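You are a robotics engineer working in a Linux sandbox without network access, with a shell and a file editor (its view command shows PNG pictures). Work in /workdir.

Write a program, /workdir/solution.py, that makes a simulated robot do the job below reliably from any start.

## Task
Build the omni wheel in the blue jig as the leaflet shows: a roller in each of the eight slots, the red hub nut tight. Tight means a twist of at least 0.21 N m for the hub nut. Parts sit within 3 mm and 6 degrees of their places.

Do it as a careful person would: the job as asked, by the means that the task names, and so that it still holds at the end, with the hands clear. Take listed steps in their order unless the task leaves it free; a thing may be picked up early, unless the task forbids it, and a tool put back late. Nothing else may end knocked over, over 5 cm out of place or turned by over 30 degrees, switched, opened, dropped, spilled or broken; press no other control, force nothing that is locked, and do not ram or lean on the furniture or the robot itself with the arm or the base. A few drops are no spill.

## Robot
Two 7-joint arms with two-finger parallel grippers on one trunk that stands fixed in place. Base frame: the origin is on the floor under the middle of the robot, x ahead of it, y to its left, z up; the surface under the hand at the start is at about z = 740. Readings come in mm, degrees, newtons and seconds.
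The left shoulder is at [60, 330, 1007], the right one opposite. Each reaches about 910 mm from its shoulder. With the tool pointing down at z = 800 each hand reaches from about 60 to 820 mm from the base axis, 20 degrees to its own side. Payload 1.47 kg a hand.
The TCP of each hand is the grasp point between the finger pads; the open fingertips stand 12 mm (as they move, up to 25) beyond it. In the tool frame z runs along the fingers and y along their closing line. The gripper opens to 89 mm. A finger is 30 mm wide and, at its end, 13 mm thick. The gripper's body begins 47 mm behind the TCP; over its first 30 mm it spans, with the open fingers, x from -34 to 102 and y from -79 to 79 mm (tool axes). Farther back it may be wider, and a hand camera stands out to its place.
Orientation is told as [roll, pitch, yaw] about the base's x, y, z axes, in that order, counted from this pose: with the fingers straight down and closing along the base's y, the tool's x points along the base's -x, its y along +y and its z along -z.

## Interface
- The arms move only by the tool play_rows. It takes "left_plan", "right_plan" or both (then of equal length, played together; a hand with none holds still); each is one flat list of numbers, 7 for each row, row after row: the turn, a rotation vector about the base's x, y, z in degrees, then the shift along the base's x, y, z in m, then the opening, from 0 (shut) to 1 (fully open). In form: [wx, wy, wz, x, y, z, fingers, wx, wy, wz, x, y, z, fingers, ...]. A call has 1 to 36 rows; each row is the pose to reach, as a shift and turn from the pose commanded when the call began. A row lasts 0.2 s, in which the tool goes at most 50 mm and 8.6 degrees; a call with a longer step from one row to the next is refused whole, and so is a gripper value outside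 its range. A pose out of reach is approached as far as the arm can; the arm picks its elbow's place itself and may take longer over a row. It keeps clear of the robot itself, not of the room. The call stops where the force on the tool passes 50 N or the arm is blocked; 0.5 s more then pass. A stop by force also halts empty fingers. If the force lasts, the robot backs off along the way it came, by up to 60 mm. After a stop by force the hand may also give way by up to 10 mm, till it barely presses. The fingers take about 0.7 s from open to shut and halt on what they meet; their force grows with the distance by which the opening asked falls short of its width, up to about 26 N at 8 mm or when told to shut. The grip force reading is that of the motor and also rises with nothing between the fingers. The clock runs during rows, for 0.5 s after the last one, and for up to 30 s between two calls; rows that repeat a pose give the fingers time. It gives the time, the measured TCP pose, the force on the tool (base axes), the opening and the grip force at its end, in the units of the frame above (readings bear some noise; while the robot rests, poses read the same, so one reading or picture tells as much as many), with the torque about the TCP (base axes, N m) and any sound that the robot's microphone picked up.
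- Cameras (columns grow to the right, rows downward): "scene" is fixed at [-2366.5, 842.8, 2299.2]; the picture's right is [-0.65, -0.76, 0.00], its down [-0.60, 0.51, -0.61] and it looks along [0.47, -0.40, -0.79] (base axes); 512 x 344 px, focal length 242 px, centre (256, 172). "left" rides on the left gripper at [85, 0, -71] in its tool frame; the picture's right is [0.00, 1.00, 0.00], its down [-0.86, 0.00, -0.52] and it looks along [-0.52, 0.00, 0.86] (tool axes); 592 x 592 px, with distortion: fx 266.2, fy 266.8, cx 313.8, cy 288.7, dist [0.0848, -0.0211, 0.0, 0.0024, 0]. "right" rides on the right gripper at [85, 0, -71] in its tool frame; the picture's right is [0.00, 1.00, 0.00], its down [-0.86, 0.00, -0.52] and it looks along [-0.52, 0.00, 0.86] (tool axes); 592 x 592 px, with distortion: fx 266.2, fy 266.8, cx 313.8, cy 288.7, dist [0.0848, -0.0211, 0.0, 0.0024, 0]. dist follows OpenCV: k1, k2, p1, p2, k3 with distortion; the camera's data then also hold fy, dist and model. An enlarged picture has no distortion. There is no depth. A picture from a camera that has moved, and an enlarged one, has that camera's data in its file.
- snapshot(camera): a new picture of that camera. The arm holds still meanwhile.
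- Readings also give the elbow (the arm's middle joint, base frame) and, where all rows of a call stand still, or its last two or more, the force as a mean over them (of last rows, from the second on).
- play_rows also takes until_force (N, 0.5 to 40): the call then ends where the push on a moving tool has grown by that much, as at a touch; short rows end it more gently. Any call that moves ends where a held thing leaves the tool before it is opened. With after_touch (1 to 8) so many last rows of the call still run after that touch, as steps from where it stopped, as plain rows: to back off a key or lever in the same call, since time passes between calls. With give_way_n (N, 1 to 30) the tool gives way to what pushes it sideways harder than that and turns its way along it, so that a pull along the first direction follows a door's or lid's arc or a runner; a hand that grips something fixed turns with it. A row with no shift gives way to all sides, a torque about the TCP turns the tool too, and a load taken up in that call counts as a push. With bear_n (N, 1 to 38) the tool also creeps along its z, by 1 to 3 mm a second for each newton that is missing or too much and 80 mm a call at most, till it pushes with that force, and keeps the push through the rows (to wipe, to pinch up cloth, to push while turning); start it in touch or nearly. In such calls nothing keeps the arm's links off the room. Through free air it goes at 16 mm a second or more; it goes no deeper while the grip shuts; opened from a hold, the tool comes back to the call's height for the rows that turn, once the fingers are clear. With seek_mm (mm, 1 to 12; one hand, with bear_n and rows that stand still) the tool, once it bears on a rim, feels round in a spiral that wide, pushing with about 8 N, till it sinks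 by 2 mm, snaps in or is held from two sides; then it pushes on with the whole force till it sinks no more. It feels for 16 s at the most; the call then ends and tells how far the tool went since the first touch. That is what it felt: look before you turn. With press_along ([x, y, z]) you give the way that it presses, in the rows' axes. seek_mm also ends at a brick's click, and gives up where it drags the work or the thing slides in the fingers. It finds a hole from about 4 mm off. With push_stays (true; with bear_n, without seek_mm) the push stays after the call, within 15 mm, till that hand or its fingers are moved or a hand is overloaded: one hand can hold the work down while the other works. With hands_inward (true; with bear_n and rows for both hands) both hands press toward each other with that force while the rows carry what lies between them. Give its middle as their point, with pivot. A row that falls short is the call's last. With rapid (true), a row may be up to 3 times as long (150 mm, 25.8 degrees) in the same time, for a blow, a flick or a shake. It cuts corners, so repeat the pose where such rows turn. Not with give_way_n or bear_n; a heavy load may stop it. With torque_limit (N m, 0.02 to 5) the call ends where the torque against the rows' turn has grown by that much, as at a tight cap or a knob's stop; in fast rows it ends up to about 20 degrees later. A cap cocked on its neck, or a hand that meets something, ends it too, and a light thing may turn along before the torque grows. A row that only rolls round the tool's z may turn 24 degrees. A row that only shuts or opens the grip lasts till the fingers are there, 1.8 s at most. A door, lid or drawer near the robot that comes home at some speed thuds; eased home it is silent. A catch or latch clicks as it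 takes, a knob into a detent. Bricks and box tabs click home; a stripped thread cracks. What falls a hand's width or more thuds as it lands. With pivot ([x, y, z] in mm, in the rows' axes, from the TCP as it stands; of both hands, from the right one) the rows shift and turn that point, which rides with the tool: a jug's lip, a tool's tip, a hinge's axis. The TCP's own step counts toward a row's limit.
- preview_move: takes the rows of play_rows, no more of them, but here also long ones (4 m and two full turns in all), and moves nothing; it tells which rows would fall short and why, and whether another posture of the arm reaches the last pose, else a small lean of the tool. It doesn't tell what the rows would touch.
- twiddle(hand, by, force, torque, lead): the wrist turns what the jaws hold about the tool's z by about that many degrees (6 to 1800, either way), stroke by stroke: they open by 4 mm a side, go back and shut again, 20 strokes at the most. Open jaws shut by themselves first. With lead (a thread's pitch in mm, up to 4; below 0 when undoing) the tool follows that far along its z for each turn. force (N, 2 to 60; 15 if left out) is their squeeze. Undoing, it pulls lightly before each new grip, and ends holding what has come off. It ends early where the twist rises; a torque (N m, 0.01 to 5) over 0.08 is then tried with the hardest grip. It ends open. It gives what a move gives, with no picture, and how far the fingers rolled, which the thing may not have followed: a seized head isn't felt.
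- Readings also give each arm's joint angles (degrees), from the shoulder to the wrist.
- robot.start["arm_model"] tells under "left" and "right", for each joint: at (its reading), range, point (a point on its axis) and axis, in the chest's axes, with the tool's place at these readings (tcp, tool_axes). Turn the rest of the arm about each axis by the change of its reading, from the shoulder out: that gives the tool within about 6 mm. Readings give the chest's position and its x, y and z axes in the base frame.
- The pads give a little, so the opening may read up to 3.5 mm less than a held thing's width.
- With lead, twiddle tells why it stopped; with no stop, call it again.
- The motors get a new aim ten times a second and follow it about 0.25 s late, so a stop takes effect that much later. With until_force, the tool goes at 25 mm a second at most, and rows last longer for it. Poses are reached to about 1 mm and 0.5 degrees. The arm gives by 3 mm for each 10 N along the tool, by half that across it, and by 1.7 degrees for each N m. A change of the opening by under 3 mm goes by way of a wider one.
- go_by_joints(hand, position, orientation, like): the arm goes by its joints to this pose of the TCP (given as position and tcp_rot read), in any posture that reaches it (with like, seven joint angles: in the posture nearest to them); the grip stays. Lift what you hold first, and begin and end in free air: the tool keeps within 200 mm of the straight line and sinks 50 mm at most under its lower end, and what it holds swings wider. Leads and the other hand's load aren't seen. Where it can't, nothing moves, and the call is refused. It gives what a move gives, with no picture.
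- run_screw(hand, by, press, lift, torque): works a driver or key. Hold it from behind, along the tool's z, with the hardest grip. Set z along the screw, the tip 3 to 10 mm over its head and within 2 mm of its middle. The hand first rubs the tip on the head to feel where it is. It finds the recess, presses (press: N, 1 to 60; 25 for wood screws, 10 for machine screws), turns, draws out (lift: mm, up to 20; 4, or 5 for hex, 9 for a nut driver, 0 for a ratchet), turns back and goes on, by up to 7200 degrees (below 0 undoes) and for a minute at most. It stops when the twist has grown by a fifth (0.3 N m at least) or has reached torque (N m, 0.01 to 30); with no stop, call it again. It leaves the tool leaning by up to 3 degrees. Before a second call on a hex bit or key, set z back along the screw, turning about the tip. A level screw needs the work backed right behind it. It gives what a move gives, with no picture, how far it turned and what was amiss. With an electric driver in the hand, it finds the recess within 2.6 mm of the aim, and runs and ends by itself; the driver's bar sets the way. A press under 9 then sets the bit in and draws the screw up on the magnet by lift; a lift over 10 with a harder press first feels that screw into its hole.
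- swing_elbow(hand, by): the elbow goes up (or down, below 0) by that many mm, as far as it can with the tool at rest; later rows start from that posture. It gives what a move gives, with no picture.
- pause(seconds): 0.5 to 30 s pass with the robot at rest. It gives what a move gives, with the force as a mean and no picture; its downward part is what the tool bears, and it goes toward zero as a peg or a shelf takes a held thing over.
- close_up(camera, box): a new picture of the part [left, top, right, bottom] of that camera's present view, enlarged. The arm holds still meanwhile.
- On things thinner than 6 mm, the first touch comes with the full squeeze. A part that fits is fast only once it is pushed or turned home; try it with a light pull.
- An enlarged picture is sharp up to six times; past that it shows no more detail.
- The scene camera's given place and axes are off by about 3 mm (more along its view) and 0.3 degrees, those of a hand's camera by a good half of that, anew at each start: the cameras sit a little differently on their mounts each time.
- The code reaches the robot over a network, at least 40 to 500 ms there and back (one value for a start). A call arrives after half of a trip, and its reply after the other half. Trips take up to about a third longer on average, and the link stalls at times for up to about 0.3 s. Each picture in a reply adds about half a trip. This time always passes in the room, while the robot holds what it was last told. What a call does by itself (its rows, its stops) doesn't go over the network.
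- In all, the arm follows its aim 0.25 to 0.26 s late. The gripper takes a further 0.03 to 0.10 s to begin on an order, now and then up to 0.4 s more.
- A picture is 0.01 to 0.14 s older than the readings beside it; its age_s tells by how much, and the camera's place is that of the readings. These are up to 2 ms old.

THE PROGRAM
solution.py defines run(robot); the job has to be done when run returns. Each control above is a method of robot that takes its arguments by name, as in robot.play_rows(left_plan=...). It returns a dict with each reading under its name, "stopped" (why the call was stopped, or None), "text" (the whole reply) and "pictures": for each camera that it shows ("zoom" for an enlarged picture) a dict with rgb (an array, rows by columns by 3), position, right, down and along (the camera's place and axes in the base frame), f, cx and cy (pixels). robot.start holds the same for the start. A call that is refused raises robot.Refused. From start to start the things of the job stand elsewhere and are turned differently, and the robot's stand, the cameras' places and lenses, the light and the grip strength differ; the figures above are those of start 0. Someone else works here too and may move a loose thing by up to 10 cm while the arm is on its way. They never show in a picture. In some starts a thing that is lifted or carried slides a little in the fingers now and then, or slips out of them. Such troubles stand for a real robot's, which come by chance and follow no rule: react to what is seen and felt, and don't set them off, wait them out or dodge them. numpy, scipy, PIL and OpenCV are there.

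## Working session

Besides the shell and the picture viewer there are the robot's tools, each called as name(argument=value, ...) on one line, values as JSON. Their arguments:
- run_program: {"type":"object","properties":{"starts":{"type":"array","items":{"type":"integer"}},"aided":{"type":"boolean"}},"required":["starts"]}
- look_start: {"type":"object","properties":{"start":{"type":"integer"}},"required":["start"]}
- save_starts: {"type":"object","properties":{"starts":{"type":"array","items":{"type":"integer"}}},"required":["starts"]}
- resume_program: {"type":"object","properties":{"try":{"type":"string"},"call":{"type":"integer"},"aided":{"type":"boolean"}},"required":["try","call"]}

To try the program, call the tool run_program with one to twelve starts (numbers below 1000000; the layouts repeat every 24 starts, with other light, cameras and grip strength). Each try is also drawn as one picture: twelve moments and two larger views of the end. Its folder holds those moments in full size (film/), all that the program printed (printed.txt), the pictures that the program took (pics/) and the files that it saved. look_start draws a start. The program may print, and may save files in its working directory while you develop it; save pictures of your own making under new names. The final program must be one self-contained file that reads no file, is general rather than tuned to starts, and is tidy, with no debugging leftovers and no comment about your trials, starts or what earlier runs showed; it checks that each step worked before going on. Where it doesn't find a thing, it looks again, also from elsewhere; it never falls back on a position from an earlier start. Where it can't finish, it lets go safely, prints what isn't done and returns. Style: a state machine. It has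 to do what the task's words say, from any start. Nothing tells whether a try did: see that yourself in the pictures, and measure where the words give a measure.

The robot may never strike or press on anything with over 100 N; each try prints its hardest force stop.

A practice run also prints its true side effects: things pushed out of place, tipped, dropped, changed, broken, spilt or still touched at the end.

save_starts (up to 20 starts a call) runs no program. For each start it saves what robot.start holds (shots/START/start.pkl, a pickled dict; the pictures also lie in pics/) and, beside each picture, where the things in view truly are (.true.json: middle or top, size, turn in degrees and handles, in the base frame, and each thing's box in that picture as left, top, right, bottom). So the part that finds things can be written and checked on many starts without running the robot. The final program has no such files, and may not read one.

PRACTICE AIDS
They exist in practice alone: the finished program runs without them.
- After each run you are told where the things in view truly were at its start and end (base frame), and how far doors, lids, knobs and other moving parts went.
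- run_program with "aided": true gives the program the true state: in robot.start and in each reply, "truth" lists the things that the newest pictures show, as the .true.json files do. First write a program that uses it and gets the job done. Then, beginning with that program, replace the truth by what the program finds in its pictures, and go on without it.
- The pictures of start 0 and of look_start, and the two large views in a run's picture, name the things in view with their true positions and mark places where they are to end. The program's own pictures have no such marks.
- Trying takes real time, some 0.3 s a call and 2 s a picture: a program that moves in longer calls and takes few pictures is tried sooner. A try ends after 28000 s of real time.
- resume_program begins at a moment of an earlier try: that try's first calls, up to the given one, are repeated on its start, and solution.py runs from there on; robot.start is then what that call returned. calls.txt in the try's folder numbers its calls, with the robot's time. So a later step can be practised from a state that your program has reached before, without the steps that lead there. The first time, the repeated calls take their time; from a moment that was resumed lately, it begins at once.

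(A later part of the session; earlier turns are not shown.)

```bash
cd /workdir; sed -n 291,600p dev/p6_job.py
```

```text
        The load is measured at the hover height; from the entry height on it may meet something.
        """
        hand = self.hand

        def goal():
            best = handiest(hand, [compose(p, inverse(hand.load.hold)) for p in turned(target, turns)])
            if best is None:
                raise Trouble(f"the {hand.name} hand cannot bring the {hand.load.shape.name} to its place")
            return best

        hand.travel(raised(goal(), hover))
        hand.measure_load()
        end = goal()
        if apart(hand.aim, end) + abs(wrap(hand.aim[5] - end[5])) > 4:
            hand.travel(raised(end, hover))
        hand.move(raised(end, entry + 5), 12.0)
        hand.feel(raised(end, -2.5), 4.0, 2.0)
        if seeking and hand.pose[2] > end[2] + 2.0 and hand.holds():
            hand.seek(6.0)
        if end[2] + 1.5 < hand.pose[2] < end[2] + entry - 2.5 and hand.holds():
            hand.feel(raised(hand.aim, end[2] - 2.5 - hand.aim[2]), 8.0, 2.0)
        dbg('lowered', compose(hand.pose, hand.load.hold), 'target', target, hand.force)  # DBG
        if not hand.holds():
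            raise Trouble(f"the {hand.load.shape.name} has left the fingers")
        return hand.pose[2] - end[2]

    def take_lower(self):
        return State.SET_LOWER if self.fetch(LOWER, raised(self.bench.jig, JIG_TOP - FOOT), LEANS) else State.TIDY

    def set_lower(self):
        """The square foot under the plate cannot be seen, so both ways that it may stand are tried."""
        hand = self.hand
        target = raised(hand.jig, JIG_TOP - FOOT)
        turns = np.arange(0.0, 360.0, 90.0)
        if not any(self.lower_onto(target, turns + 45.0 * k, 35.0, FOOT, seeking=k > 5) < 3.0 for k in range(8)):
            raise Trouble("the lower plate's foot does not enter the jig")
        self.bench.wheel = compose(hand.pose, hand.load.hold)
        hand.release(8.0)
        hand.rise(55.0)
        try:
            self.measure_wheel(hand.look(raised(self.bench.wheel, LOWER_TOP), 60.0), FREE)
        except Trouble:
            self.bench.wheel = None
            raise
        self.inspected = True
        return self.next_step()

    # ---- rollers

    def plan_transfer(self):
        """A roller's way to an empty slot; where one hand cannot go all the way, the other takes over."""
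        bench = self.bench
        sources = [bench.loose[ROLLER]] if ROLLER in bench.loose else bench.rollers
        empty = [slot for slot in range(8) if slot not in bench.filled]
        hands = sorted(self.hands, key=lambda hand: -min(hand.slack(raised(p, 30)) for p in sources))
        for hand in hands:
            transfer = Transfer.plan(hand, sources, empty, bench.wheel)
            if transfer:
                return transfer
        refillable = [slot for slot in bench.filled if Transfer.plan(hands[0], sources, [slot], bench.wheel)]
        return Transfer.plan(hands[1], [wheel_seat(bench.wheel, slot) for slot in refillable], empty, bench.wheel)

    def take_roller(self):
        bench = self.bench
        transfer = self.transfer = self.plan_transfer()
        if transfer is None:
            if ROLLER not in bench.loose:
                bench.loose[ROLLER] = bench.rollers.pop()
            return State.TIDY
        hand, source = self.use(transfer.hand), transfer.source
        dbg('transfer', hand.name, source, transfer.slot, transfer.hold, transfer.taking, transfer.setting)  # DBG
        hand.opening = ROLLER.grip_width + 9
        hand.travel(raised(roller_grasp(source, transfer.hold, transfer.taking), HOVER))
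        view = hand.look(source, 30.0)
        found, quality = roller_near(view, source, bench.around(source), 5.0)
        dbg('roller', source, found, round(quality, 2))  # DBG
        keep(view, [(ROLLER, found)], 'roller')  # DBG
        if quality < Bench.SURE[ROLLER]:
            raise Trouble("the roller is not where it was")
        if source is bench.loose.get(ROLLER):
            bench.lift(ROLLER)
        bench.rollers = [p for p in bench.rollers if p is not source]
        bench.filled = {slot for slot in bench.filled if apart(wheel_seat(bench.wheel, slot), source) > 1}
        grasp = roller_grasp(found, transfer.hold, transfer.taking)
        hand.take(Load(ROLLER, transfer.hold, ROLLER.grip_width), grasp, 14.0)
        hand.load.hold *= [1, 0, 1, 0, 0, 0]
        hand.move(raised(hand.aim, 18.0), 8.0)
        return State.SET_ROLLER

    def set_roller(self):
        bench, transfer, hand = self.bench, self.transfer, self.hand

        def seat():
            return wheel_seat(bench.wheel, transfer.slot)

        def goal():
            return roller_grasp(seat(), hand.load.hold, transfer.setting)

        for _ in range(3):
            hand.travel(raised(goal(), 26.0))
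            picture = hand.close_up(seat(), 55.0)
            hand.measure_load(picture)
            self.measure_wheel(hand.view_of(picture))
            hand.move(raised(goal(), 18.0), 8.0)
            hand.feel(raised(goal(), -0.7), 4.0, 2.0)
            dbg('set', to_local(seat(), to_base(hand.pose, hand.load.hold[:3])), hand.force)  # DBG
            if hand.pose[2] - goal()[2] < 1.8:
                break
        else:
            raise Trouble("the roller does not go down into its slot")
        hand.release(2.5)
        hand.rise(HOVER)
        bench.filled.add(transfer.slot)
        view = hand.look(seat(), 50.0)
        self.measure_wheel(view)
        if not self.roller_seated(view, transfer.slot):
            bench.filled.remove(transfer.slot)
            raise Trouble("the roller is not seen seated in its slot")
        self.inspected = len(bench.filled) < 8
        return self.next_step()

    # ---- closing the wheel

    def take_upper(self):
        return State.SET_UPPER if self.fetch(UPPER, raised(self.bench.wheel, LOWER_TOP), LEANS) else State.TIDY

    def set_upper(self):
        hand, target = self.hand, raised(self.bench.wheel, LOWER_TOP)
        turns, entry = np.arange(0.0, 360.0, 45.0), STUD_TOP - LOWER_TOP
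        if not any(self.lower_onto(target, turns, entry + 9, entry, seeking=k > 1) < 1.8 for k in range(4)):
            raise Trouble("the upper plate does not go down on the rollers")
        hand.release(4.0)
        hand.rise(55.0)
        if not self.measure_cover(hand.look(raised(target, UPPER_TOP), 60.0)):
            raise Trouble("the upper plate is not seen lying on the lower one")
        return self.next_step()

    def take_nut(self):
        return State.START_NUT if self.fetch(NUT, raised(self.bench.wheel, STUD_TOP), [0.0]) else State.TIDY

    def start_nut(self):
        hand, target = self.hand, raised(self.bench.wheel, STUD_TOP - 2.3)
        turns = np.arange(0.0, 360.0, 10.0)
        if not any(self.lower_onto(target, turns, 12.0, 3.0, seeking=False) < 1.4 for _ in range(4)):
            raise Trouble("the hub nut does not go onto the stud")
        self.bench.nut = compose(hand.pose, hand.load.hold)
        self.turn_nut(360.0, self.THREAD_PITCH, self.TWIST)
        return State.TIGHTEN

    def turn_nut(self, angle, lead, twist):
        """Turns the nut, down for angles above 0. Returns whether it met that twist."""
        hand = self.hand
        hand.load = None
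        hand.read(self.robot.twiddle(hand=hand.name, by=angle, lead=lead, torque=twist))
        hand.rebase()
        dbg('twiddle', hand.pose, hand.width, hand.reply['text'].split('\n')[-4:])  # DBG
        hand.opening = NUT.grip_width + 16
        return "torque" in (hand.reply["stopped"] or "")

    def measure_nut(self):
        """Finds the nut on the stud. Returns the gap between it and the hub."""
        bench = self.bench
        view = self.hand.look(raised(bench.nut, NUT_TOP), 30.0)
        seated = pose(*bench.wheel[:2], bench.wheel[2] + LOWER_TOP + HUB_TOP)
        shifts = lattice([-1, 0, 1], [-1, 0, 1], np.arange(-1.0, 15.0, 0.7))
        guess = search(view, NUT, turned(seated, np.arange(0.0, 30.0, 5.0)), shifts)
        found, quality = fit(view, NUT, guess, [0.6, 0.6, 2.0, 1.0, 1.0, 5.0])
        dbg('nut', found, round(quality, 2), 'gap', round(found[2] - seated[2], 2))  # DBG
        keep(view, [(NUT, found)], 'nut')  # DBG
        if quality < 0.4:
            bench.nut = None
            raise Trouble("the hub nut is not seen on the stud")
        bench.nut = found
        return found[2] - seated[2]

    def reach_for_nut(self):
        """Puts the open fingers round the nut, with the wrist in the middle of its turn. Returns the gap."""
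        nut = self.bench.nut
        hand = self.use(self.nearest_hand(nut))
        hand.opening = NUT.grip_width + 16
        yaw = hand.bearing(nut) + 180 * hand.side
        if apart(hand.pose, nut) > 10:
            hand.travel(raised(upright_grasp(NUT, nut * [1, 1, 1, 0, 0, 1], yaw, 0.0), 20.0))
        gap = self.measure_nut()
        nut = self.bench.nut * [1, 1, 1, 0, 0, 1]
        grasp = hand.wound(upright_grasp(NUT, nut, yaw + wrap(nut[5] - yaw, NUT.period), 0.0))
        hand.follow(np.array([hand.aim, np.r_[grasp[:2], max(grasp[2], hand.aim[2]), grasp[3:]], grasp]))
        return gap

    def tighten(self):
        gaps = []
        for _ in range(9):
            gaps.append(self.reach_for_nut())
            if len(gaps) > 2 and gaps[-3] - gaps[-1] < 1.0 and gaps[-1] > 2.0:
                print("The hub nut does not go down its thread.")
                return State.LOOSEN
            if self.turn_nut(720.0, self.THREAD_PITCH, self.TWIST):
                return State.CHECK_NUT
        raise Trouble("the hub nut does not get tight")

    def check_nut(self):
        """The nut must lie on the hub and stand a test twist."""
        if self.reach_for_nut() > 2.0:
            print("The hub nut binds before it reaches the hub.")
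            return State.LOOSEN
        hand = self.hand
        hand.set_opening(0.0)
        stopped = hand.play(np.linspace(hand.aim, hand.aim - pose(yaw=20.0), 31)[1:], torque_limit=self.TEST_TWIST)
        self.tight = "torque" in (stopped or "")
        hand.set_opening(NUT.grip_width + 16)
        hand.rise(40.0 if self.tight else 1.0)
        return self.next_step()

    def loosen(self):
        """Takes the nut off again, for a new start."""
        for _ in range(5):
            self.reach_for_nut()
            self.turn_nut(-720.0, -self.THREAD_PITCH, 2 * self.TWIST)
            hand = self.hand
            if hand.width < NUT.grip_width + 2:
                hand.opening = 0.0
                hold = pose(z=-finger_length(NUT.grip_width) - NUT.grip_height)
                hand.load, self.bench.nut = Load(NUT, hold, NUT.grip_width), None
                hand.rise(12.0)
                raise Trouble("the hub nut had to be taken off again")
        raise Trouble("the hub nut does not come off")

    # ---- after trouble, and at the end

    def recover(self):
        """Frees the hands, setting down what they hold, and takes stock."""
        hand = self.hand
        hand.read(self.robot.pause(seconds=1.0))
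        hand.rebase()
        self.lost_at = pose(*to_base(hand.pose, [0, 0, -40])[:2], TABLE)
        if hand.holds():
            hand.rise(max(0.0, hand.lift_needed(hand.aim)))
            self.lost_at = self.put_down()
        else:
            hand.load = None
            if hand.width > 3:
                hand.set_opening(hand.width + 6)
            hand.rise(max(0.0, hand.lift_needed(hand.aim)))
        return State.SURVEY

    def leave(self):
        """Takes both hands clear; what one still holds is first lowered until it rests."""
        if self.hand.holds():
            self.hand.feel(raised(self.hand.aim, TABLE - 5 - self.hand.load.underside(self.hand.aim)), 2.5, 3.0)
            self.hand.release(6.0)
        for hand in sorted(self.hands, key=lambda hand: hand is self.hand):
            hand.park()
        return State.END


def run(robot):
    robot = Counting(robot)  # DBG
    Job(robot).run()
```

run_program(starts=[14,15,17,18,20,22])

```text
start 14: the program ran to its end; ended at 859 s after 351 calls; force stops 0; side effects: none; picture: runs/022_start14/film.png
truly, at the start (base frame, mm): lower spoke plate middle [600.0, -126.0, 766.0], turned 19.0 degrees; upper spoke plate middle [719.0, 71.0, 748.0], turned -115.0 degrees; wheel roller middle [611.0, -242.0, 761.0], turned 3.0 degrees; wheel roller middle [613.0, -286.0, 761.0], turned 3.0 degrees; wheel roller middle [614.0, -330.0, 761.0], turned 3.0 degrees; wheel roller middle [616.0, -374.0, 761.0], turned 3.0 degrees; wheel roller middle [755.0, -214.0, 761.0], turned 17.0 degrees; wheel roller middle [768.0, -257.0, 761.0], turned 17.0 degrees; wheel roller middle [781.0, -299.0, 761.0], turned 17.0 degrees; wheel roller middle [793.0, -341.0, 761.0], turned 17.0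 degrees; hub nut middle [556.0, 204.0, 746.0], turned -25.0 degrees; roller rack middle [614.0, -309.0, 751.0], turned -87.0 degrees; roller rack middle [774.0, -278.0, 751.0], turned -73.0 degrees
truly, at the end (base frame, mm): lower spoke plate middle [680.0, -100.0, 789.0], turned 88.0 degrees; upper spoke plate middle [680.0, -100.0, 794.0], turned -137.0 degrees; wheel roller middle [679.0, -142.0, 783.0], turned -2.0 degrees; wheel roller middle [709.0, -131.0, 783.0], turned 43.0 degrees; wheel roller middle [650.0, -129.0, 783.0], turned -46.0 degrees; wheel roller middle [681.0, -58.0, 783.0], turned -1.0 degrees; wheel roller middle [651.0, -70.0, 783.0], turned 44.0 degrees; wheel roller middle [638.0, -99.0, 783.0], turned 88.0 degrees; hub nut middle [680.0, -100.0, 808.0], turned -60.0 degrees; ball dish middle [770.0, 820.0, 749.0], turned -90.0 degrees
The wheel is built and its nut is tight.

start 15: the program ran to its end; ended at 704 s after 296 calls; force stops 0; side effects: none; picture: runs/022_start15/film.png
truly, at the start (base frame, mm): lower spoke plate middle [591.0, -22.0, 766.0], turned 63.0 degrees; upper spoke plate middle [641.0, 267.0, 748.0], turned -114.0 degrees; wheel roller middle [628.0, -201.0, 761.0], turned -6.0 degrees; wheel roller middle [623.0, -245.0, 761.0], turned -6.0 degrees; wheel roller middle [618.0, -288.0, 761.0], turned -6.0 degrees; wheel roller middle [613.0, -332.0, 761.0], turned -6.0 degrees; wheel roller middle [741.0, -198.0, 761.0], turned -4.0 degrees; wheel roller middle [738.0, -242.0, 761.0], turned -4.0 degrees; wheel roller middle [735.0, -286.0, 761.0], turned -4.0 degrees; wheel roller middle [731.0, -330.0, 761.0], turned -4.0 degrees; hub nut middle [652.0, 132.0, 746.0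], turned -93.0 degrees; roller rack middle [621.0, -267.0, 751.0], turned -96.0 degrees; roller rack middle [736.0, -264.0, 751.0], turned -94.0 degrees
truly, at the end (base frame, mm): lower spoke plate middle [680.0, -100.0, 789.0], turned 88.0 degrees; upper spoke plate middle [680.0, -100.0, 794.0], turned -137.0 degrees; wheel roller middle [678.0, -142.0, 783.0], turned -2.0 degrees; wheel roller middle [649.0, -128.0, 783.0], turned -47.0 degrees; wheel roller middle [651.0, -70.0, 783.0], turned 43.0 degrees; wheel roller middle [681.0, -59.0, 783.0], turned -2.0 degrees; wheel roller middle [709.0, -131.0, 783.0], turned 43.0 degrees; wheel roller middle [638.0, -99.0, 783.0], turned -93.0 degrees; hub nut middle [680.0, -100.0, 808.0], turned -110.0 degrees
The wheel is built and its nut is tight.

start 17: the program ran to its end; ended at 756 s after 288 calls; force stops 0; side effects: none; picture: runs/022_start17/film.png
truly, at the start (base frame, mm): lower spoke plate middle [590.0, 159.0, 766.0], turned 103.0 degrees; upper spoke plate middle [802.0, 163.0, 748.0], turned 168.0 degrees; wheel roller middle [649.0, -219.0, 761.0], turned -15.0 degrees; wheel roller middle [638.0, -261.0, 761.0], turned -15.0 degrees; wheel roller middle [626.0, -304.0, 761.0], turned -15.0 degrees; wheel roller middle [615.0, -346.0, 761.0], turned -15.0 degrees; wheel roller middle [762.0, -194.0, 761.0], turned 6.0 degrees; wheel roller middle [767.0, -238.0, 761.0], turned 6.0 degrees; wheel roller middle [771.0, -282.0, 761.0], turned 6.0 degrees; wheel roller middle [776.0, -326.0, 761.0], turned 6.0 degrees; hub nut middle [570.0, 254.0, 746.0], turned 71.0 degrees; roller rack middle [632.0, -283.0, 751.0], turned -105.0 degrees; roller rack middle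 [769.0, -260.0, 751.0], turned -84.0 degrees
truly, at the end (base frame, mm): lower spoke plate middle [680.0, 0.0, 789.0], turned -2.0 degrees; upper spoke plate middle [680.0, 0.0, 794.0], turned 133.0 degrees; wheel roller middle [649.0, -28.0, 783.0], turned -47.0 degrees; wheel roller middle [638.0, 1.0, 783.0], turned -92.0 degrees; wheel roller middle [681.0, 42.0, 783.0], turned -2.0 degrees; wheel roller middle [711.0, 28.0, 783.0], turned -47.0 degrees; wheel roller middle [679.0, -42.0, 783.0], turned -1.0 degrees; wheel roller middle [651.0, 30.0, 783.0], turned 44.0 degrees; wheel roller middle [709.0, -30.0, 783.0], turned 43.0 degrees; hub nut middle [680.0, 0.0, 808.0], turned 43.0 degrees; ball dish middle [770.0, 920.0, 749.0], turned -90.0 degrees
The wheel is built and its nut is tight.

start 18: the program ran to its end; ended at 824 s after 297 calls; force stops 0; side effects: none; picture: runs/022_start18/film.png
truly, at the start (base frame, mm): lower spoke plate middle [564.0, 114.0, 766.0], turned -82.0 degrees; upper spoke plate middle [705.0, 93.0, 748.0], turned 33.0 degrees; wheel roller middle [587.0, -288.0, 761.0], turned -20.0 degrees; wheel roller middle [573.0, -329.0, 761.0], turned -20.0 degrees; wheel roller middle [558.0, -370.0, 761.0], turned -20.0 degrees; wheel roller middle [543.0, -412.0, 761.0], turned -20.0 degrees; wheel roller middle [793.0, -205.0, 761.0], turned -27.0 degrees; wheel roller middle [773.0, -244.0, 761.0], turned -27.0 degrees; wheel roller middle [753.0, -283.0, 761.0], turned -27.0 degrees; wheel roller middle [733.0, -322.0, 761.0], turned -27.0 degrees; hub nut middle [571.0, 320.0, 746.0], turned -19.0 degrees; roller rack middle [565.0, -350.0, 751.0], turned -110.0 degrees
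truly, at the end (base frame, mm): lower spoke plate middle [680.0, -100.0, 789.0], turned -92.0 degrees; upper spoke plate middle [680.0, -100.0, 794.0], turned 43.0 degrees; wheel roller middle [682.0, -58.0, 783.0], turned -2.0 degrees; wheel roller middle [678.0, -142.0, 783.0], turned -2.0 degrees; wheel roller middle [652.0, -70.0, 783.0], turned 43.0 degrees; wheel roller middle [709.0, -130.0, 783.0], turned 43.0 degrees; wheel roller middle [638.0, -99.0, 783.0], turned -93.0 degrees; wheel roller middle [649.0, -129.0, 783.0], turned -46.0 degrees; hub nut middle [680.0, -100.0, 808.0], turned -8.0 degrees; ball dish middle [770.0, 820.0, 749.0], turned -90.0 degrees; roller rack middle [565.0, -350.0, 751.0], turned -110.0 degrees
The wheel is built and its nut is tight.

start 20: the program ran to its end; ended at 921 s after 348 calls; force stops 0; side effects: none; picture: runs/022_start20/film.png
truly, at the start (base frame, mm): lower spoke plate middle [616.0, 200.0, 766.0], turned -141.0 degrees; upper spoke plate middle [783.0, 199.0, 748.0], turned -56.0 degrees; wheel roller middle [572.0, -152.0, 761.0], turned 11.0 degrees; wheel roller middle [581.0, -195.0, 761.0], turned 11.0 degrees; wheel roller middle [589.0, -239.0, 761.0], turned 11.0 degrees; wheel roller middle [598.0, -282.0, 761.0], turned 11.0 degrees; wheel roller middle [714.0, -123.0, 761.0], turned -3.0 degrees; wheel roller middle [712.0, -167.0, 761.0], turned -3.0 degrees; wheel roller middle [710.0, -211.0, 761.0], turned -3.0 degrees; wheel roller middle [708.0, -255.0, 761.0], turned -3.0 degrees; hub nut middle [645.0, 343.0, 746.0], turned -142.0 degrees; roller rack middle [585.0, -217.0, 751.0], turned -79.0 degrees; roller rack middle [711.0, -189.0, 751.0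], turned -93.0 degrees
truly, at the end (base frame, mm): lower spoke plate middle [680.0, 50.0, 789.0], turned 178.0 degrees; upper spoke plate middle [680.0, 50.0, 794.0], turned -47.0 degrees; wheel roller middle [638.0, 51.0, 783.0], turned 87.0 degrees; wheel roller middle [652.0, 81.0, 783.0], turned 43.0 degrees; wheel roller middle [679.0, 8.0, 783.0], turned -2.0 degrees; wheel roller middle [649.0, 21.0, 783.0], turned -46.0 degrees; wheel roller middle [711.0, 78.0, 783.0], turned -47.0 degrees; wheel roller middle [682.0, 91.0, 783.0], turned -2.0 degrees; hub nut middle [680.0, 50.0, 808.0], turned -179.0 degrees
The wheel is built and its nut is tight.

start 22: the program ran to its end; ended at 755 s after 300 calls; force stops 0; side effects: none; picture: runs/022_start22/film.png
truly, at the start (base frame, mm): lower spoke plate middle [790.0, -109.0, 766.0], turned 5.0 degrees; upper spoke plate middle [761.0, 76.0, 748.0], turned -118.0 degrees; wheel roller middle [628.0, -313.0, 761.0], turned 1.0 degrees; wheel roller middle [628.0, -357.0, 761.0], turned 1.0 degrees; wheel roller middle [629.0, -401.0, 761.0], turned 1.0 degrees; wheel roller middle [630.0, -445.0, 761.0], turned 1.0 degrees; wheel roller middle [776.0, -246.0, 761.0], turned -20.0 degrees; wheel roller middle [760.0, -287.0, 761.0], turned -20.0 degrees; wheel roller middle [745.0, -328.0, 761.0], turned -20.0 degrees; wheel roller middle [730.0, -370.0, 761.0], turned -20.0 degrees; hub nut middle [588.0, 173.0, 746.0], turned 20.0 degrees; roller rack middle [629.0, -379.0, 751.0], turned -89.0 degrees; roller rack middle [753.0, -308.0, 751.0], turned -110.0 degrees; orange ball middle [746.0, 244.0, 765.0], turned -148.0 degrees; ball dish middle [746.0, 244.0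, 749.0], turned -53.0 degrees
truly, at the end (base frame, mm): lower spoke plate middle [680.0, -100.0, 789.0], turned -2.0 degrees; upper spoke plate middle [680.0, -100.0, 794.0], turned -137.0 degrees; wheel roller middle [679.0, -142.0, 783.0], turned -1.0 degrees; wheel roller middle [651.0, -70.0, 783.0], turned 43.0 degrees; wheel roller middle [709.0, -130.0, 783.0], turned 44.0 degrees; wheel roller middle [681.0, -59.0, 783.0], turned -2.0 degrees; wheel roller middle [650.0, -130.0, 783.0], turned -46.0 degrees; wheel roller middle [638.0, -99.0, 783.0], turned -92.0 degrees; hub nut middle [680.0, -100.0, 808.0], turned 35.0 degrees; roller rack middle [629.0, -379.0, 751.0], turned -89.0 degrees
The wheel is built and its nut is tight.
```

```bash
cd /workdir; for s in 14 15 17 18 20 22; do echo "== $s"; cat runs/022_start$s/printed.txt | head; grep -c . runs/022_start$s/log.txt; grep -E "TROUBLE|slid\?" runs/022_start$s/log.txt; grep STATE runs/022_start$s/log.txt | awk '{printf "%s:%s ", $2,$3}'; echo; done
```

```text
== 14
The wheel is built and its nut is tight.
396
SURVEY:0 CALIBRATE:11 CALIBRATE:25 TAKE_LOWER:39 SET_LOWER:48 TAKE_ROLLER:55 SET_ROLLER:64 TAKE_ROLLER:71 SET_ROLLER:80 TAKE_ROLLER:87 SET_ROLLER:96 TAKE_ROLLER:103 SET_ROLLER:112 TAKE_ROLLER:119 SET_ROLLER:128 TAKE_ROLLER:135 SET_ROLLER:144 TAKE_ROLLER:151 SET_ROLLER:160 TAKE_ROLLER:167 SET_ROLLER:176 INSPECT:183 SEARCH:188 TIDY:202 TAKE_ROLLER:224 SET_ROLLER:235 INSPECT:242 TAKE_UPPER:249 SET_UPPER:260 TAKE_NUT:268 TIDY:268 TAKE_NUT:290 START_NUT:301 TIGHTEN:306 CHECK_NUT:333 LEAVE:345 
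== 15
The wheel is built and its nut is tight.
336
SURVEY:0 CALIBRATE:13 CALIBRATE:27 TAKE_LOWER:41 SET_LOWER:50 TAKE_ROLLER:61 SET_ROLLER:70 TAKE_ROLLER:77 SET_ROLLER:86 TAKE_ROLLER:93 SET_ROLLER:102 TAKE_ROLLER:109 SET_ROLLER:118 TAKE_ROLLER:125 SET_ROLLER:134 TAKE_ROLLER:141 SET_ROLLER:150 TAKE_ROLLER:157 SET_ROLLER:166 TAKE_ROLLER:173 SET_ROLLER:182 INSPECT:189 TAKE_UPPER:194 SET_UPPER:203 TAKE_NUT:211 TIDY:211 TAKE_NUT:235 START_NUT:246 TIGHTEN:251 CHECK_NUT:278 LEAVE:290 
== 17
The wheel is built and its nut is tight.
319
SURVEY:0 CALIBRATE:12 CALIBRATE:26 TAKE_LOWER:40 SET_LOWER:49 TAKE_ROLLER:56 SET_ROLLER:65 TAKE_ROLLER:72 SET_ROLLER:83 TAKE_ROLLER:90 SET_ROLLER:101 TAKE_ROLLER:108 SET_ROLLER:119 TAKE_ROLLER:126 SET_ROLLER:137 TAKE_ROLLER:144 SET_ROLLER:155 TAKE_ROLLER:162 SET_ROLLER:173 TAKE_ROLLER:180 SET_ROLLER:191 INSPECT:198 TAKE_UPPER:205 SET_UPPER:216 TAKE_NUT:223 START_NUT:234 TIGHTEN:243 CHECK_NUT:270 LEAVE:282 
== 18
The wheel is built and its nut is tight.
333
SURVEY:0 CALIBRATE:11 CALIBRATE:25 TAKE_LOWER:39 SET_LOWER:48 TAKE_ROLLER:55 SET_ROLLER:64 TAKE_ROLLER:71 SET_ROLLER:80 TAKE_ROLLER:87 SET_ROLLER:96 TAKE_ROLLER:103 SET_ROLLER:112 TAKE_ROLLER:119 SET_ROLLER:128 TAKE_ROLLER:135 SET_ROLLER:144 TAKE_ROLLER:151 SET_ROLLER:162 TAKE_ROLLER:169 SET_ROLLER:180 INSPECT:187 TAKE_UPPER:194 SET_UPPER:205 TAKE_NUT:212 TIDY:212 TAKE_NUT:234 START_NUT:245 TIGHTEN:250 CHECK_NUT:279 LEAVE:291 
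== 20
The wheel is built and its nut is tight.
382
SURVEY:0 CALIBRATE:12 CALIBRATE:26 TAKE_LOWER:40 SET_LOWER:49 TAKE_ROLLER:56 SET_ROLLER:65 TAKE_ROLLER:72 SET_ROLLER:83 TAKE_ROLLER:90 SET_ROLLER:101 TAKE_ROLLER:108 SET_ROLLER:119 TAKE_ROLLER:126 SET_ROLLER:137 TAKE_ROLLER:144 SET_ROLLER:155 TAKE_ROLLER:162 SET_ROLLER:173 TAKE_ROLLER:180 SET_ROLLER:191 INSPECT:198 SEARCH:205 TIDY:220 TAKE_ROLLER:244 SET_ROLLER:255 INSPECT:262 TAKE_UPPER:269 SET_UPPER:280 TAKE_NUT:287 START_NUT:298 TIGHTEN:303 CHECK_NUT:330 LEAVE:342 
== 22
The wheel is built and its nut is tight.
341
SURVEY:0 CALIBRATE:12 CALIBRATE:26 TAKE_LOWER:40 SET_LOWER:49 TAKE_ROLLER:64 SET_ROLLER:73 TAKE_ROLLER:80 SET_ROLLER:89 TAKE_ROLLER:96 SET_ROLLER:105 TAKE_ROLLER:112 SET_ROLLER:121 TAKE_ROLLER:128 SET_ROLLER:137 TAKE_ROLLER:144 SET_ROLLER:153 TAKE_ROLLER:160 SET_ROLLER:169 TAKE_ROLLER:176 SET_ROLLER:185 INSPECT:192 TAKE_UPPER:197 SET_UPPER:206 TAKE_NUT:213 TIDY:213 TAKE_NUT:237 START_NUT:248 TIGHTEN:253 CHECK_NUT:282 LEAVE:294 
```

View /workdir/runs/022_start14/film.png

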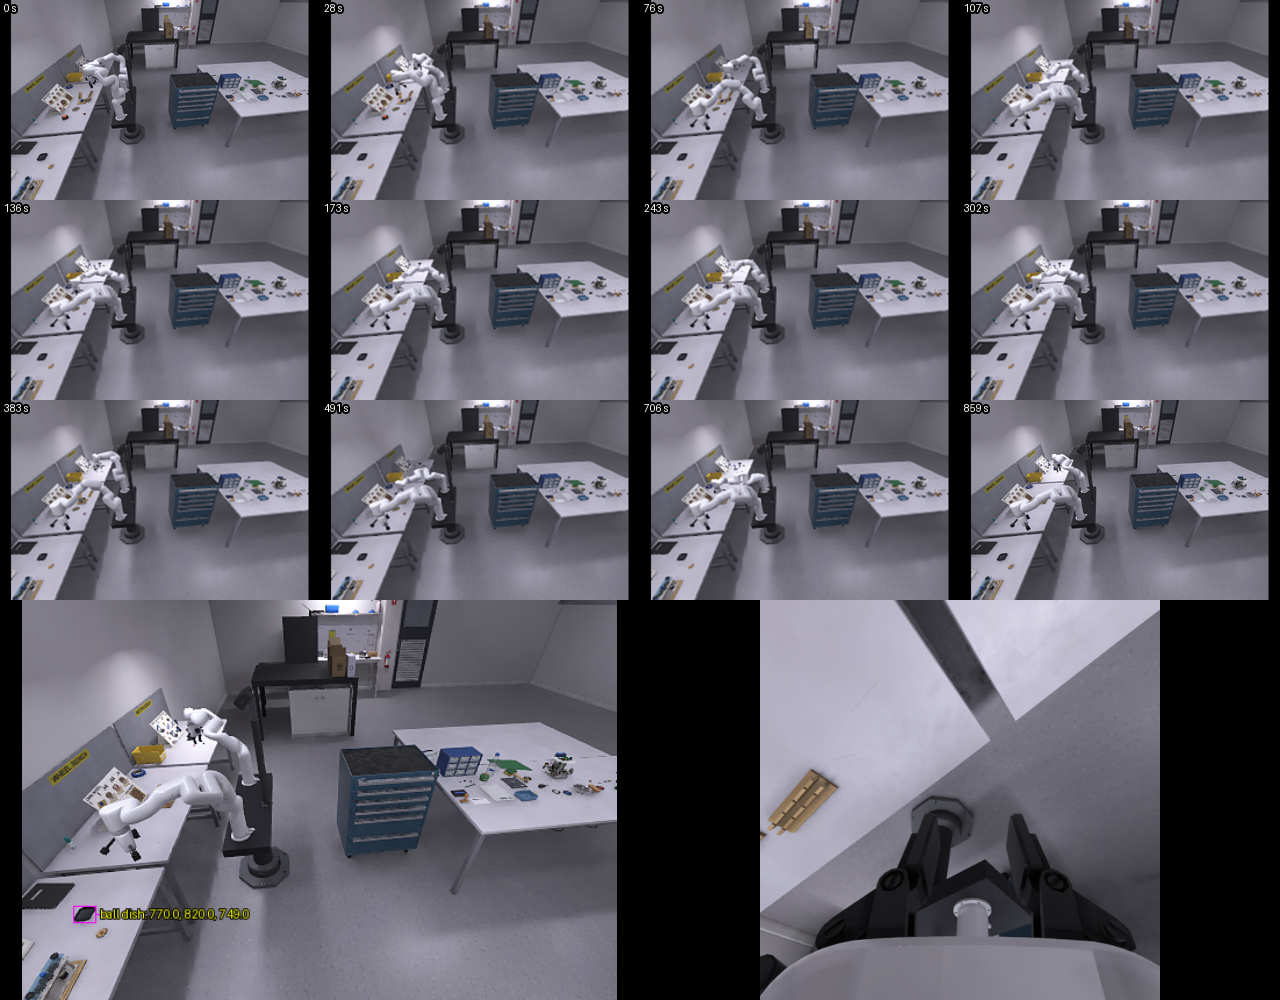

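```bash
cd /workdir; for s in 14 20; do echo "== $s"; grep -nE "^(seated|transfer|STATE (INSPECT|SEARCH|TIDY)|make_out|tidy|put down|pick)" runs/022_start$s/log.txt | cut -c1-230; grep -nE "thud|sound|click" runs/022_start$s/log.txt | cut -c1-260; done
```

```text
== 14
35:pick lower plate [ 604.75 -123.88  740.     -0.      0.     19.51] [ 600.05 -126.42  740.28    0.      0.     19.12] 0.91
52:transfer right [ 752.96 -211.13  761.      0.     -0.    -73.24] 0 [  0.     0.   -28.95   0.     0.     0.  ] (180.0, np.float64(0.0), np.float64(0.0)) (0.0, np.float64(0.0), np.float64(0.0))
69:seated 0 [ 0.14 -0.55 -0.17] [ 0.17 -0.    0.33] 0.91
73:transfer right [ 610.55 -240.67  761.      0.     -0.    -87.52] 4 [  0.     0.   -28.95   0.     0.     0.  ] (180.0, np.float64(0.0), np.float64(0.0)) (180.0, np.float64(0.0), np.float64(0.0))
90:seated 4 [ 0.2   0.56 -0.1 ] [-0.21 -0.    0.23] 0.94
94:transfer right [ 765.65 -253.26  761.      0.     -0.    -73.24] 1 [  0.     0.   -28.95   0.     0.     0.  ] (180.0, np.float64(0.0), np.float64(0.0)) (0.0, np.float64(0.0), np.float64(0.0))
111:seated 1 [-0.36  0.56 -0.11] [-0.42 -0.    0.1 ] 0.82
115:transfer right [ 612.46 -284.63  761.      0.     -0.    -87.52] 5 [  0.     0.   -28.95   0.     0.     0.  ] (180.0, np.float64(0.0), np.float64(0.0)) (180.0, np.float64(0.0), np.float64(0.0))
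132:seated 5 [-0.24  0.03 -0.16] [ 0.5   0.   -0.01] 0.9
136:transfer right [ 614.36 -328.59  761.      0.     -0.    -87.52] 3 [  0.     0.   -28.95   0.     0.     0.  ] (180.0, np.float64(0.0), np.float64(0.0)) (180.0, np.float64(0.0), np.float64(0.0))
153:seated 3 [-0.37  0.07 -0.23] [ 0.06  0.   -0.08] 0.9
157:transfer right [ 616.26 -372.55  761.      0.     -0.    -87.52] 7 [  0.     0.   -28.95   0.     0.     0.  ] (180.0, np.float64(0.0), np.float64(0.0)) (0.0, np.float64(0.0), np.float64(0.0))
174:seated 7 [ 0.1   0.42 -0.16] [-0.03 -0.    0.08] 0.81
178:transfer right [ 778.34 -295.39  761.      0.     -0.    -73.24] 2 [  0.     0.   -28.95   0.     0.     0.  ] (180.0, np.float64(-2.0), np.float64(0.0)) (0.0, np.float64(0.0), np.float64(0.0))
195:seated 2 [-0.27 -0.01 -0.09] [ 0.09  0.   -0.12] 0.85
199:transfer right [ 791.03 -337.52  761.      0.     -0.    -73.24] 6 [  8.     0.   -29.98   0.     0.     0.  ] (180.0, np.float64(-2.0), np.float64(8.0)) (180.0, np.float64(0.0), np.float64(0.0))
216:seated 6 [ 0.11 -0.23  0.07] [ 0.04 -0.    0.01] 0.95
217:STATE INSPECT 183
222:seated 0 [ 0.16 -0.55 -0.27] [ 0.95 -0.    0.04] 0.94
223:seated 1 [-0.56  0.86 -0.14] [ 2.08 -0.    0.45] 0.71
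224:seated 2 [ 0.19 -0.08 -0.3 ] [ 0.22 -0.    0.15] 0.5
225:seated 3 [ 0.37 -0.14 -0.25] [-0.9   0.   -0.39] 0.68
226:seated 4 [ 0.26  0.35 -0.28] [-0.72 -0.   -0.03] 0.94
227:seated 5 [-0.27 -0.46 -0.27] [-1.78 -0.   -0.25] 0.86
228:seated 6 [ 0.54 -0.51  0.  ] [-0.83 -0.   -0.91] 0.92
229:seated 7 [-0.02  0.53 -0.11] [0.39 0.   0.05] 0.88
230:STATE SEARCH 188
239:make_out roller [ 650. -114.] [(array([637.84, -99.98, 782.94,  -0.16,   5.18,  -0.19]), 0.95), (array([637.84, -99.98, 782.95,   0.15,  -5.03, 179.81]), 0.95), (array([ 637.33,  -99.25,  781.36,   -2.53,   -6.02, -179.04]), 0
240:STATE TIDY 202
241:tidy roller [637.84 -99.98 782.95   0.15   0.   179.82] ('right', array([631.84, -99.96, 812.1 ,   0.  ,   0.  , 179.82]))
245:pick roller [637.84 -99.98 782.95   0.15   0.   179.82] [ 635.54 -100.07  780.33    0.31    0.     -0.2 ] 0.88
253:put down [577.07 -95.74 753.65  -0.17  -0.4   75.33]
260:make_out roller [577.07 -95.74] [(array([576.87, -95.37, 753.57,   1.03,  -0.47,  75.26]), 0.85), (array([576.88, -95.38, 753.59,   1.02,  -0.44,  75.28]), 0.85), (array([ 576.9 ,  -95.38,  753.62,   -0.83,    0.26, -104.7 ]),
265:transfer right [576.9  -95.36 753.85   1.03   0.    75.27] 2 [  0.     0.   -28.95   0.     0.     0.  ] (180.0, np.float64(0.0), np.float64(0.0)) (0.0, np.float64(0.0), np.float64(0.0))
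282:seated 2 [-0.43  0.41 -0.11] [-0.17  0.   -0.41] 0.8
283:STATE INSPECT 242
289:seated 0 [ 0.04 -0.57 -0.3 ] [ 0.3  -0.    0.48] 0.89
290:seated 1 [-0.25 -0.59 -0.23] [0.87 0.   0.  ] 0.69
291:seated 2 [-0.33  0.54 -0.27] [ 0.77 -0.    0.19] 0.73
292:seated 3 [ 0.2   0.77 -0.28] [ 0.32  0.   -0.18] 0.7
293:seated 4 [ 0.21  0.63 -0.28] [-0.32  0.    0.11] 0.87
294:seated 5 [-0.44 -0.17 -0.24] [-0.41  0.   -0.02] 0.9
295:seated 6 [-1.22 -0.04 -0.05] [-0.5  -0.    0.28] 0.75
296:seated 7 [-0.14  0.62 -0.06] [ 0.15  0.   -0.26] 0.93
303:pick upper plate [722.15  73.88 740.     0.     0.    20.  ] [718.6   71.05 740.04  -0.     0.    19.68] 0.91
320:STATE TIDY 268
321:tidy hub nut [558.86 206.06 740.     0.     0.     4.89] ('left', array([558.86, 206.06, 766.88,   0.  ,   0.  , 171.24]))
326:pick hub nut [558.86 206.06 740.     0.     0.     4.89] [556.32 204.27 740.25  -0.     0.     4.52] 0.94
334:put down [540.73 169.16 740.81  -0.77  -0.12  -1.72]
347:pick hub nut [540.38 169.22 740.     0.     0.    -1.24] [540.85 169.33 740.36  -0.     0.    -1.19] 0.94
== 20
36:pick lower plate [615.95 199.54 740.     0.    -0.    39.21] [616.33 200.29 740.14   0.     0.    39.04] 0.86
53:transfer right [ 713.47 -125.32  761.      0.     -0.    -92.55] 6 [  0.     0.   -28.95   0.     0.     0.  ] (180.0, np.float64(0.0), np.float64(0.0)) (180.0, np.float64(0.0), np.float64(0.0))
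70:seated 6 [0.44 0.05 0.11] [0.02 0.   0.67] 0.81
75:transfer right [ 571.73 -154.46  761.      0.     -0.    -78.82] 4 [  0.     0.   -28.95   0.     0.     0.  ] (180.0, np.float64(0.0), np.float64(0.0)) (0.0, np.float64(0.0), np.float64(0.0))
92:seated 4 [-0.48  0.09 -0.08] [ 0.46  0.   -0.26] 0.7
97:transfer right [ 711.51 -169.28  761.      0.     -0.    -92.55] 5 [  0.     0.   -28.95   0.     0.     0.  ] (0.0, np.float64(0.0), np.float64(0.0)) (0.0, np.float64(0.0), np.float64(0.0))
114:seated 5 [-0.77  0.32 -0.07] [ 0.28  0.   -0.56] 0.61
119:transfer right [ 580.26 -197.62  761.      0.     -0.    -78.82] 3 [  0.     0.   -28.95   0.     0.     0.  ] (0.0, np.float64(0.0), np.float64(0.0)) (180.0, np.float64(2.0), np.float64(0.0))
136:seated 3 [-0.17 -0.46 -0.14] [0.78 0.   0.19] 0.73
141:transfer right [ 709.55 -213.24  761.      0.     -0.    -92.55] 1 [  8.     0.   -31.11   0.     0.     0.  ] (0.0, np.float64(0.0), np.float64(0.0)) (180.0, np.float64(0.0), np.float64(16.0))
158:seated 1 [-0.56 -0.01 -0.13] [-0.43  0.   -0.09] 0.78
163:transfer right [ 707.6  -257.19  761.      0.     -0.    -92.55] 2 [  8.     0.   -31.11   0.     0.     0.  ] (0.0, np.float64(0.0), np.float64(0.0)) (180.0, np.float64(2.0), np.float64(16.0))
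180:seated 2 [-0.68  0.58 -0.02] [ 0.4   0.   -0.41] 0.81
185:transfer right [ 588.79 -240.79  761.      0.     -0.    -78.82] 0 [ -8.     0.   -31.11   0.     0.     0.  ] (0.0, np.float64(0.0), np.float64(0.0)) (0.0, np.float64(0.0), np.float64(-16.0))
202:seated 0 [-0.6   0.1  -0.09] [0.58 0.   0.73] 0.77
207:transfer right [ 597.32 -283.96  761.      0.     -0.    -78.82] 7 [ -8.     0.   -31.11   0.     0.     0.  ] (0.0, np.float64(0.0), np.float64(0.0)) (0.0, np.float64(2.0), np.float64(-16.0))
224:seated 7 [-0.58  0.04 -0.06] [-0.25  0.    0.29] 0.8
225:STATE INSPECT 198
231:seated 0 [-0.43  0.55  0.03] [-0.93  0.   -0.96] 0.81
232:seated 1 [ 1.42 -0.02  0.01] [-0.36  0.   -0.94] 0.75
233:seated 2 [ 0.07  0.55 -0.12] [ 0.83  0.   -0.05] 0.72
234:seated 3 [-0.58 -0.65  0.02] [0.85 0.   0.17] 0.72
235:seated 4 [-0.12  0.65 -0.04] [0.62 0.   0.31] 0.73
236:seated 5 [-0.68  0.14 -0.15] [ 0.82 -0.   -0.44] 0.48
237:seated 6 [-0.37 -0.35 -0.26] [-2.52 -0.   -0.48] 0.65
238:seated 7 [-0.55  0.18 -0.06] [ 0.48 -0.    0.17] 0.78
239:STATE SEARCH 205
248:make_out roller [666.  18.] [(array([650.75,  19.91, 782.42,  -0.09,   4.11,  45.16]), 0.92), (array([650.4 ,  20.02, 781.81,   1.07,   4.25,  45.69]), 0.89), (array([ 652.1 ,   19.93,  787.29,   -1.14,   -3.73, -134.87]), 0.7
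249:STATE TIDY 220
250:tidy roller [ 650.75   19.91  782.42    0.09    0.   -134.83] ('left', array([646.52,  15.66, 813.08,   0.  ,   0.  , 225.17]))
255:pick roller [ 650.75   19.91  782.42    0.09    0.   -134.83] [649.87  19.48 781.47   0.2    0.    45.2 ] 0.93
263:put down [576.11  12.94 753.14  -0.11   0.4   74.74]
270:make_out roller [576.11  12.94] [(array([ 575.81,   12.89,  752.27,   -0.4 ,    0.71, -105.31]), 0.86), (array([ 575.81,   12.89,  752.28,   -0.39,    0.06, -105.3 ]), 0.87), (array([575.81,  12.89, 752.28,   0.37,   0.19,  74
275:transfer left [575.95  12.8  753.85   0.39   0.    74.7 ] 5 [  0.     0.   -28.95   0.     0.     0.  ] (0.0, np.float64(0.0), np.float64(0.0)) (180.0, np.float64(0.0), np.float64(0.0))
292:seated 5 [-0.04  0.52 -0.13] [-0.53  0.    0.2 ] 0.79
293:STATE INSPECT 262
299:seated 0 [-1.19  0.59 -0.03] [0.61 0.   0.03] 0.71
300:seated 1 [-0.76 -0.06 -0.01] [-0.54  0.    0.14] 0.8
301:seated 2 [-0.05  0.51 -0.06] [ 0.37 -0.    0.33] 0.77
302:seated 3 [-0.26 -0.78 -0.15] [-0.46 -0.    0.35] 0.57
303:seated 4 [-0.18  0.64 -0.01] [-0.33  0.   -0.35] 0.72
304:seated 5 [-0.4   0.53 -0.13] [-0.62  0.   -0.44] 0.74
305:seated 6 [-0.48  0.02 -0.29] [-0.8  -0.   -0.28] 0.77
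306:seated 7 [-0.1   0.05 -0.06] [-0.15  0.    0.4 ] 0.95
313:pick upper plate [782.31 197.91 740.     0.     0.    33.85] [782.77 198.95 740.07   0.     0.    33.67] 0.87
333:pick hub nut [645.42 342.65 740.     0.     0.     7.88] [645.63 343.02 740.15   0.     0.     7.69] 0.94
```

```bash
cd /workdir; cat dev/mont.py; ls runs/022_start14 | grep -E "seated|wheel" | tail -20; ls runs/022_start20 | grep -E "seated5"; grep -h "^seated" runs/01[5-9]_*/log.txt runs/02*_*/log.txt | awk '{print $NF}' | sort -n | awk '{b=int($1*20)/20; c[b]++} END{for(k in c) print k, c[k]}' | sort -n
```

```text
import sys
from PIL import Image
import numpy as np
def mont(files,out,cols=3,rot=False,size=None):
    ims=[Image.open(f).convert('RGB') for f in files]
    if rot: ims=[i.rotate(180) for i in ims]
    if size: ims=[i.resize((size,int(size*i.height/i.width)),Image.LANCZOS) for i in ims]
    w=max(i.width for i in ims);h=max(i.height for i in ims)
    rows=(len(ims)+cols-1)//cols
    M=Image.new('RGB',(w*min(cols,len(ims)),h*rows))
    for k,i in enumerate(ims): M.paste(i,(k%cols*w,k//cols*h))
    M.save(out)
if __name__=='__main__':
    import argparse
    a=argparse.ArgumentParser();a.add_argument('f',nargs='+');a.add_argument('-c',type=int,default=3);a.add_argument('-r',action='store_true');a.add_argument('-s',type=int);a.add_argument('-o',default='/tmp/m.png')
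    a=a.parse_args();mont(a.f,a.o,a.c,a.r,a.s)
k0188_seated1.jpg
k0188_seated2.jpg
k0188_seated3.jpg
k0188_seated4.jpg
k0188_seated5.jpg
k0188_seated6.jpg
k0188_seated7.jpg
k0188_wheel.jpg
k0237_wheel.jpg
k0242_seated2.jpg
k0242_wheel.jpg
k0249_seated0.jpg
k0249_seated1.jpg
k0249_seated2.jpg
k0249_seated3.jpg
k0249_seated4.jpg
k0249_seated5.jpg
k0249_seated6.jpg
k0249_seated7.jpg
k0249_wheel.jpg
k0108_seated5.jpg
k0205_seated5.jpg
k0262_seated5.jpg
k0269_seated5.jpg
0.1 10
0.15 133
0.2 184
0.25 76
0.3 28
0.35 9
0.4 23
0.45 14
0.5 20
0.55 3
0.6 3
0.65 24
0.7 49
0.75 50
0.8 78
0.85 85
0.9 64
0.95 44
```

```bash
cd /workdir; python dev/mont.py runs/022_start14/k0188_seated2.jpg runs/022_start20/k0205_seated5.jpg -c 2 -s 800; grep -H "^seated" runs/01[5-9]_*/log.txt runs/02*_*/log.txt | awk '$NF>0.3 && $NF<0.62' | cut -c1-140 | awk 'NR%2==0'
```

```text
runs/016_start4/log.txt:seated 3 [-0.66 -0.98  0.  ] [-2.79 -0.    0.21] 0.59
runs/018_start0/log.txt:seated 6 [-1.25  0.42  0.06] [ 2.83 -0.    0.96] 0.38
runs/018_start0/log.txt:seated 6 [-1.05 -0.7   0.01] [-0.97 -0.   -1.2 ] 0.51
runs/018_start0/log.txt:seated 6 [-1.09 -0.7   0.01] [-0.68 -0.   -0.88] 0.52
runs/018_start12/log.txt:seated 7 [-1.32  0.76  0.01] [ 0.66 -0.    0.84] 0.39
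runs/018_start12/log.txt:seated 5 [-1.19 -2.71 -0.  ] [-0.96 -0.   -0.34] 0.46
runs/018_start12/log.txt:seated 4 [-1.11 -2.78 -0.02] [-1.63  0.    1.1 ] 0.33
runs/018_start12/log.txt:seated 6 [-1.97 -0.89  0.  ] [ 2.11 -0.   -0.09] 0.34
runs/018_start12/log.txt:seated 6 [-2.04 -0.89 -0.01] [ 1.73 -0.   -0.06] 0.31
runs/018_start12/log.txt:seated 1 [-0.61  2.89 -0.  ] [ 0.7   0.   -1.72] 0.32
runs/018_start12/log.txt:seated 7 [ 1.65 -0.88  0.02] [ 2.64  0.   -0.03] 0.31
runs/018_start13/log.txt:seated 2 [-1.31  0.82  0.02] [0.37 0.   0.47] 0.52
runs/018_start13/log.txt:seated 3 [-1.34  0.67  0.09] [ 0.16 -0.   -0.2 ] 0.4
runs/018_start13/log.txt:seated 2 [-1.49  0.75  0.02] [ 0.46 -0.    1.32] 0.5
runs/018_start13/log.txt:seated 1 [-1.22  0.91  0.03] [-1.65 -0.    0.05] 0.31
runs/018_start7/log.txt:seated 1 [-1.24  0.6   0.04] [ 1.12 -0.    1.52] 0.43
runs/018_start7/log.txt:seated 1 [-1.3   0.63  0.04] [ 1.02 -0.    1.39] 0.38
runs/018_start7/log.txt:seated 1 [-1.24  0.56  0.04] [ 1.39 -0.    1.16] 0.37
runs/018_start7/log.txt:seated 1 [-1.31  0.53  0.04] [ 1.4  -0.    0.79] 0.46
runs/021_start0/log.txt:seated 1 [-1.07 -0.77  0.01] [-0.54 -0.   -1.17] 0.5
runs/021_start0/log.txt:seated 1 [-1.06 -0.28  0.03] [-0.33 -0.    0.44] 0.4
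runs/021_start12/log.txt:seated 7 [-1.1   0.77  0.01] [ 0.58 -0.    0.79] 0.43
runs/021_start12/log.txt:seated 1 [-0.66  3.19 -0.01] [ 0.74  0.   -0.06] 0.32
runs/021_start12/log.txt:seated 5 [-1.04 -0.75  0.01] [-0.23 -0.   -1.05] 0.5
runs/021_start12/log.txt:seated 5 [-1.15 -2.73  0.  ] [-0.78 -0.   -0.43] 0.42
runs/021_start12/log.txt:seated 7 [-1.17  2.77 -0.  ] [0.71 0.   0.28] 0.4
runs/021_start12/log.txt:seated 7 [-1.13  0.79  0.02] [0.46 0.   0.91] 0.38
runs/021_start12/log.txt:seated 7 [-1.26  0.73  0.  ] [ 0.84 -0.    0.67] 0.41
runs/021_start12/log.txt:seated 7 [-1.13  2.78  0.  ] [0.79 0.   0.49] 0.41
runs/021_start12/log.txt:seated 1 [-0.5   2.88  0.04] [ 0.68  0.   -1.77] 0.34
runs/021_start12/log.txt:seated 3 [-0.4  -2.98  0.01] [-0.61 -0.    1.7 ] 0.34
runs/021_start13/log.txt:seated 6 [-1.35  0.8   0.03] [0.32 0.   1.24] 0.51
runs/021_start13/log.txt:seated 6 [-1.3   0.8   0.03] [-0.07  0.    1.43] 0.49
runs/021_start13/log.txt:seated 6 [-1.41  0.52  0.02] [0.92 0.   2.11] 0.39
runs/021_start13/log.txt:seated 6 [-1.65  0.7   0.01] [0.94 0.   1.4 ] 0.49
runs/021_start7/log.txt:seated 0 [ 4.33  0.05 -0.  ] [ 0.46  0.   -1.7 ] 0.4
runs/021_start7/log.txt:seated 0 [-1.36  0.53  0.04] [ 1.4  -0.    1.01] 0.5
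runs/021_start7/log.txt:seated 0 [-1.27  0.62  0.04] [1.2  0.   1.34] 0.4
runs/021_start7/log.txt:seated 0 [-1.34  0.57  0.04] [0.81 0.   1.75] 0.43
runs/021_start7/log.txt:seated 0 [-1.37  0.69  0.04] [ 0.91 -0.    0.61] 0.44
runs/021_start7/log.txt:seated 0 [-1.34  0.57  0.04] [1.36 0.   1.12] 0.5
runs/021_start7/log.txt:seated 0 [-1.3   0.62  0.04] [1.05 0.   1.24] 0.44
runs/022_start15/log.txt:seated 4 [ 0.05  0.37 -0.27] [-0.64 -0.   -0.37] 0.6
runs/022_start20/log.txt:seated 5 [-0.68  0.14 -0.15] [ 0.82 -0.   -0.44] 0.48
```

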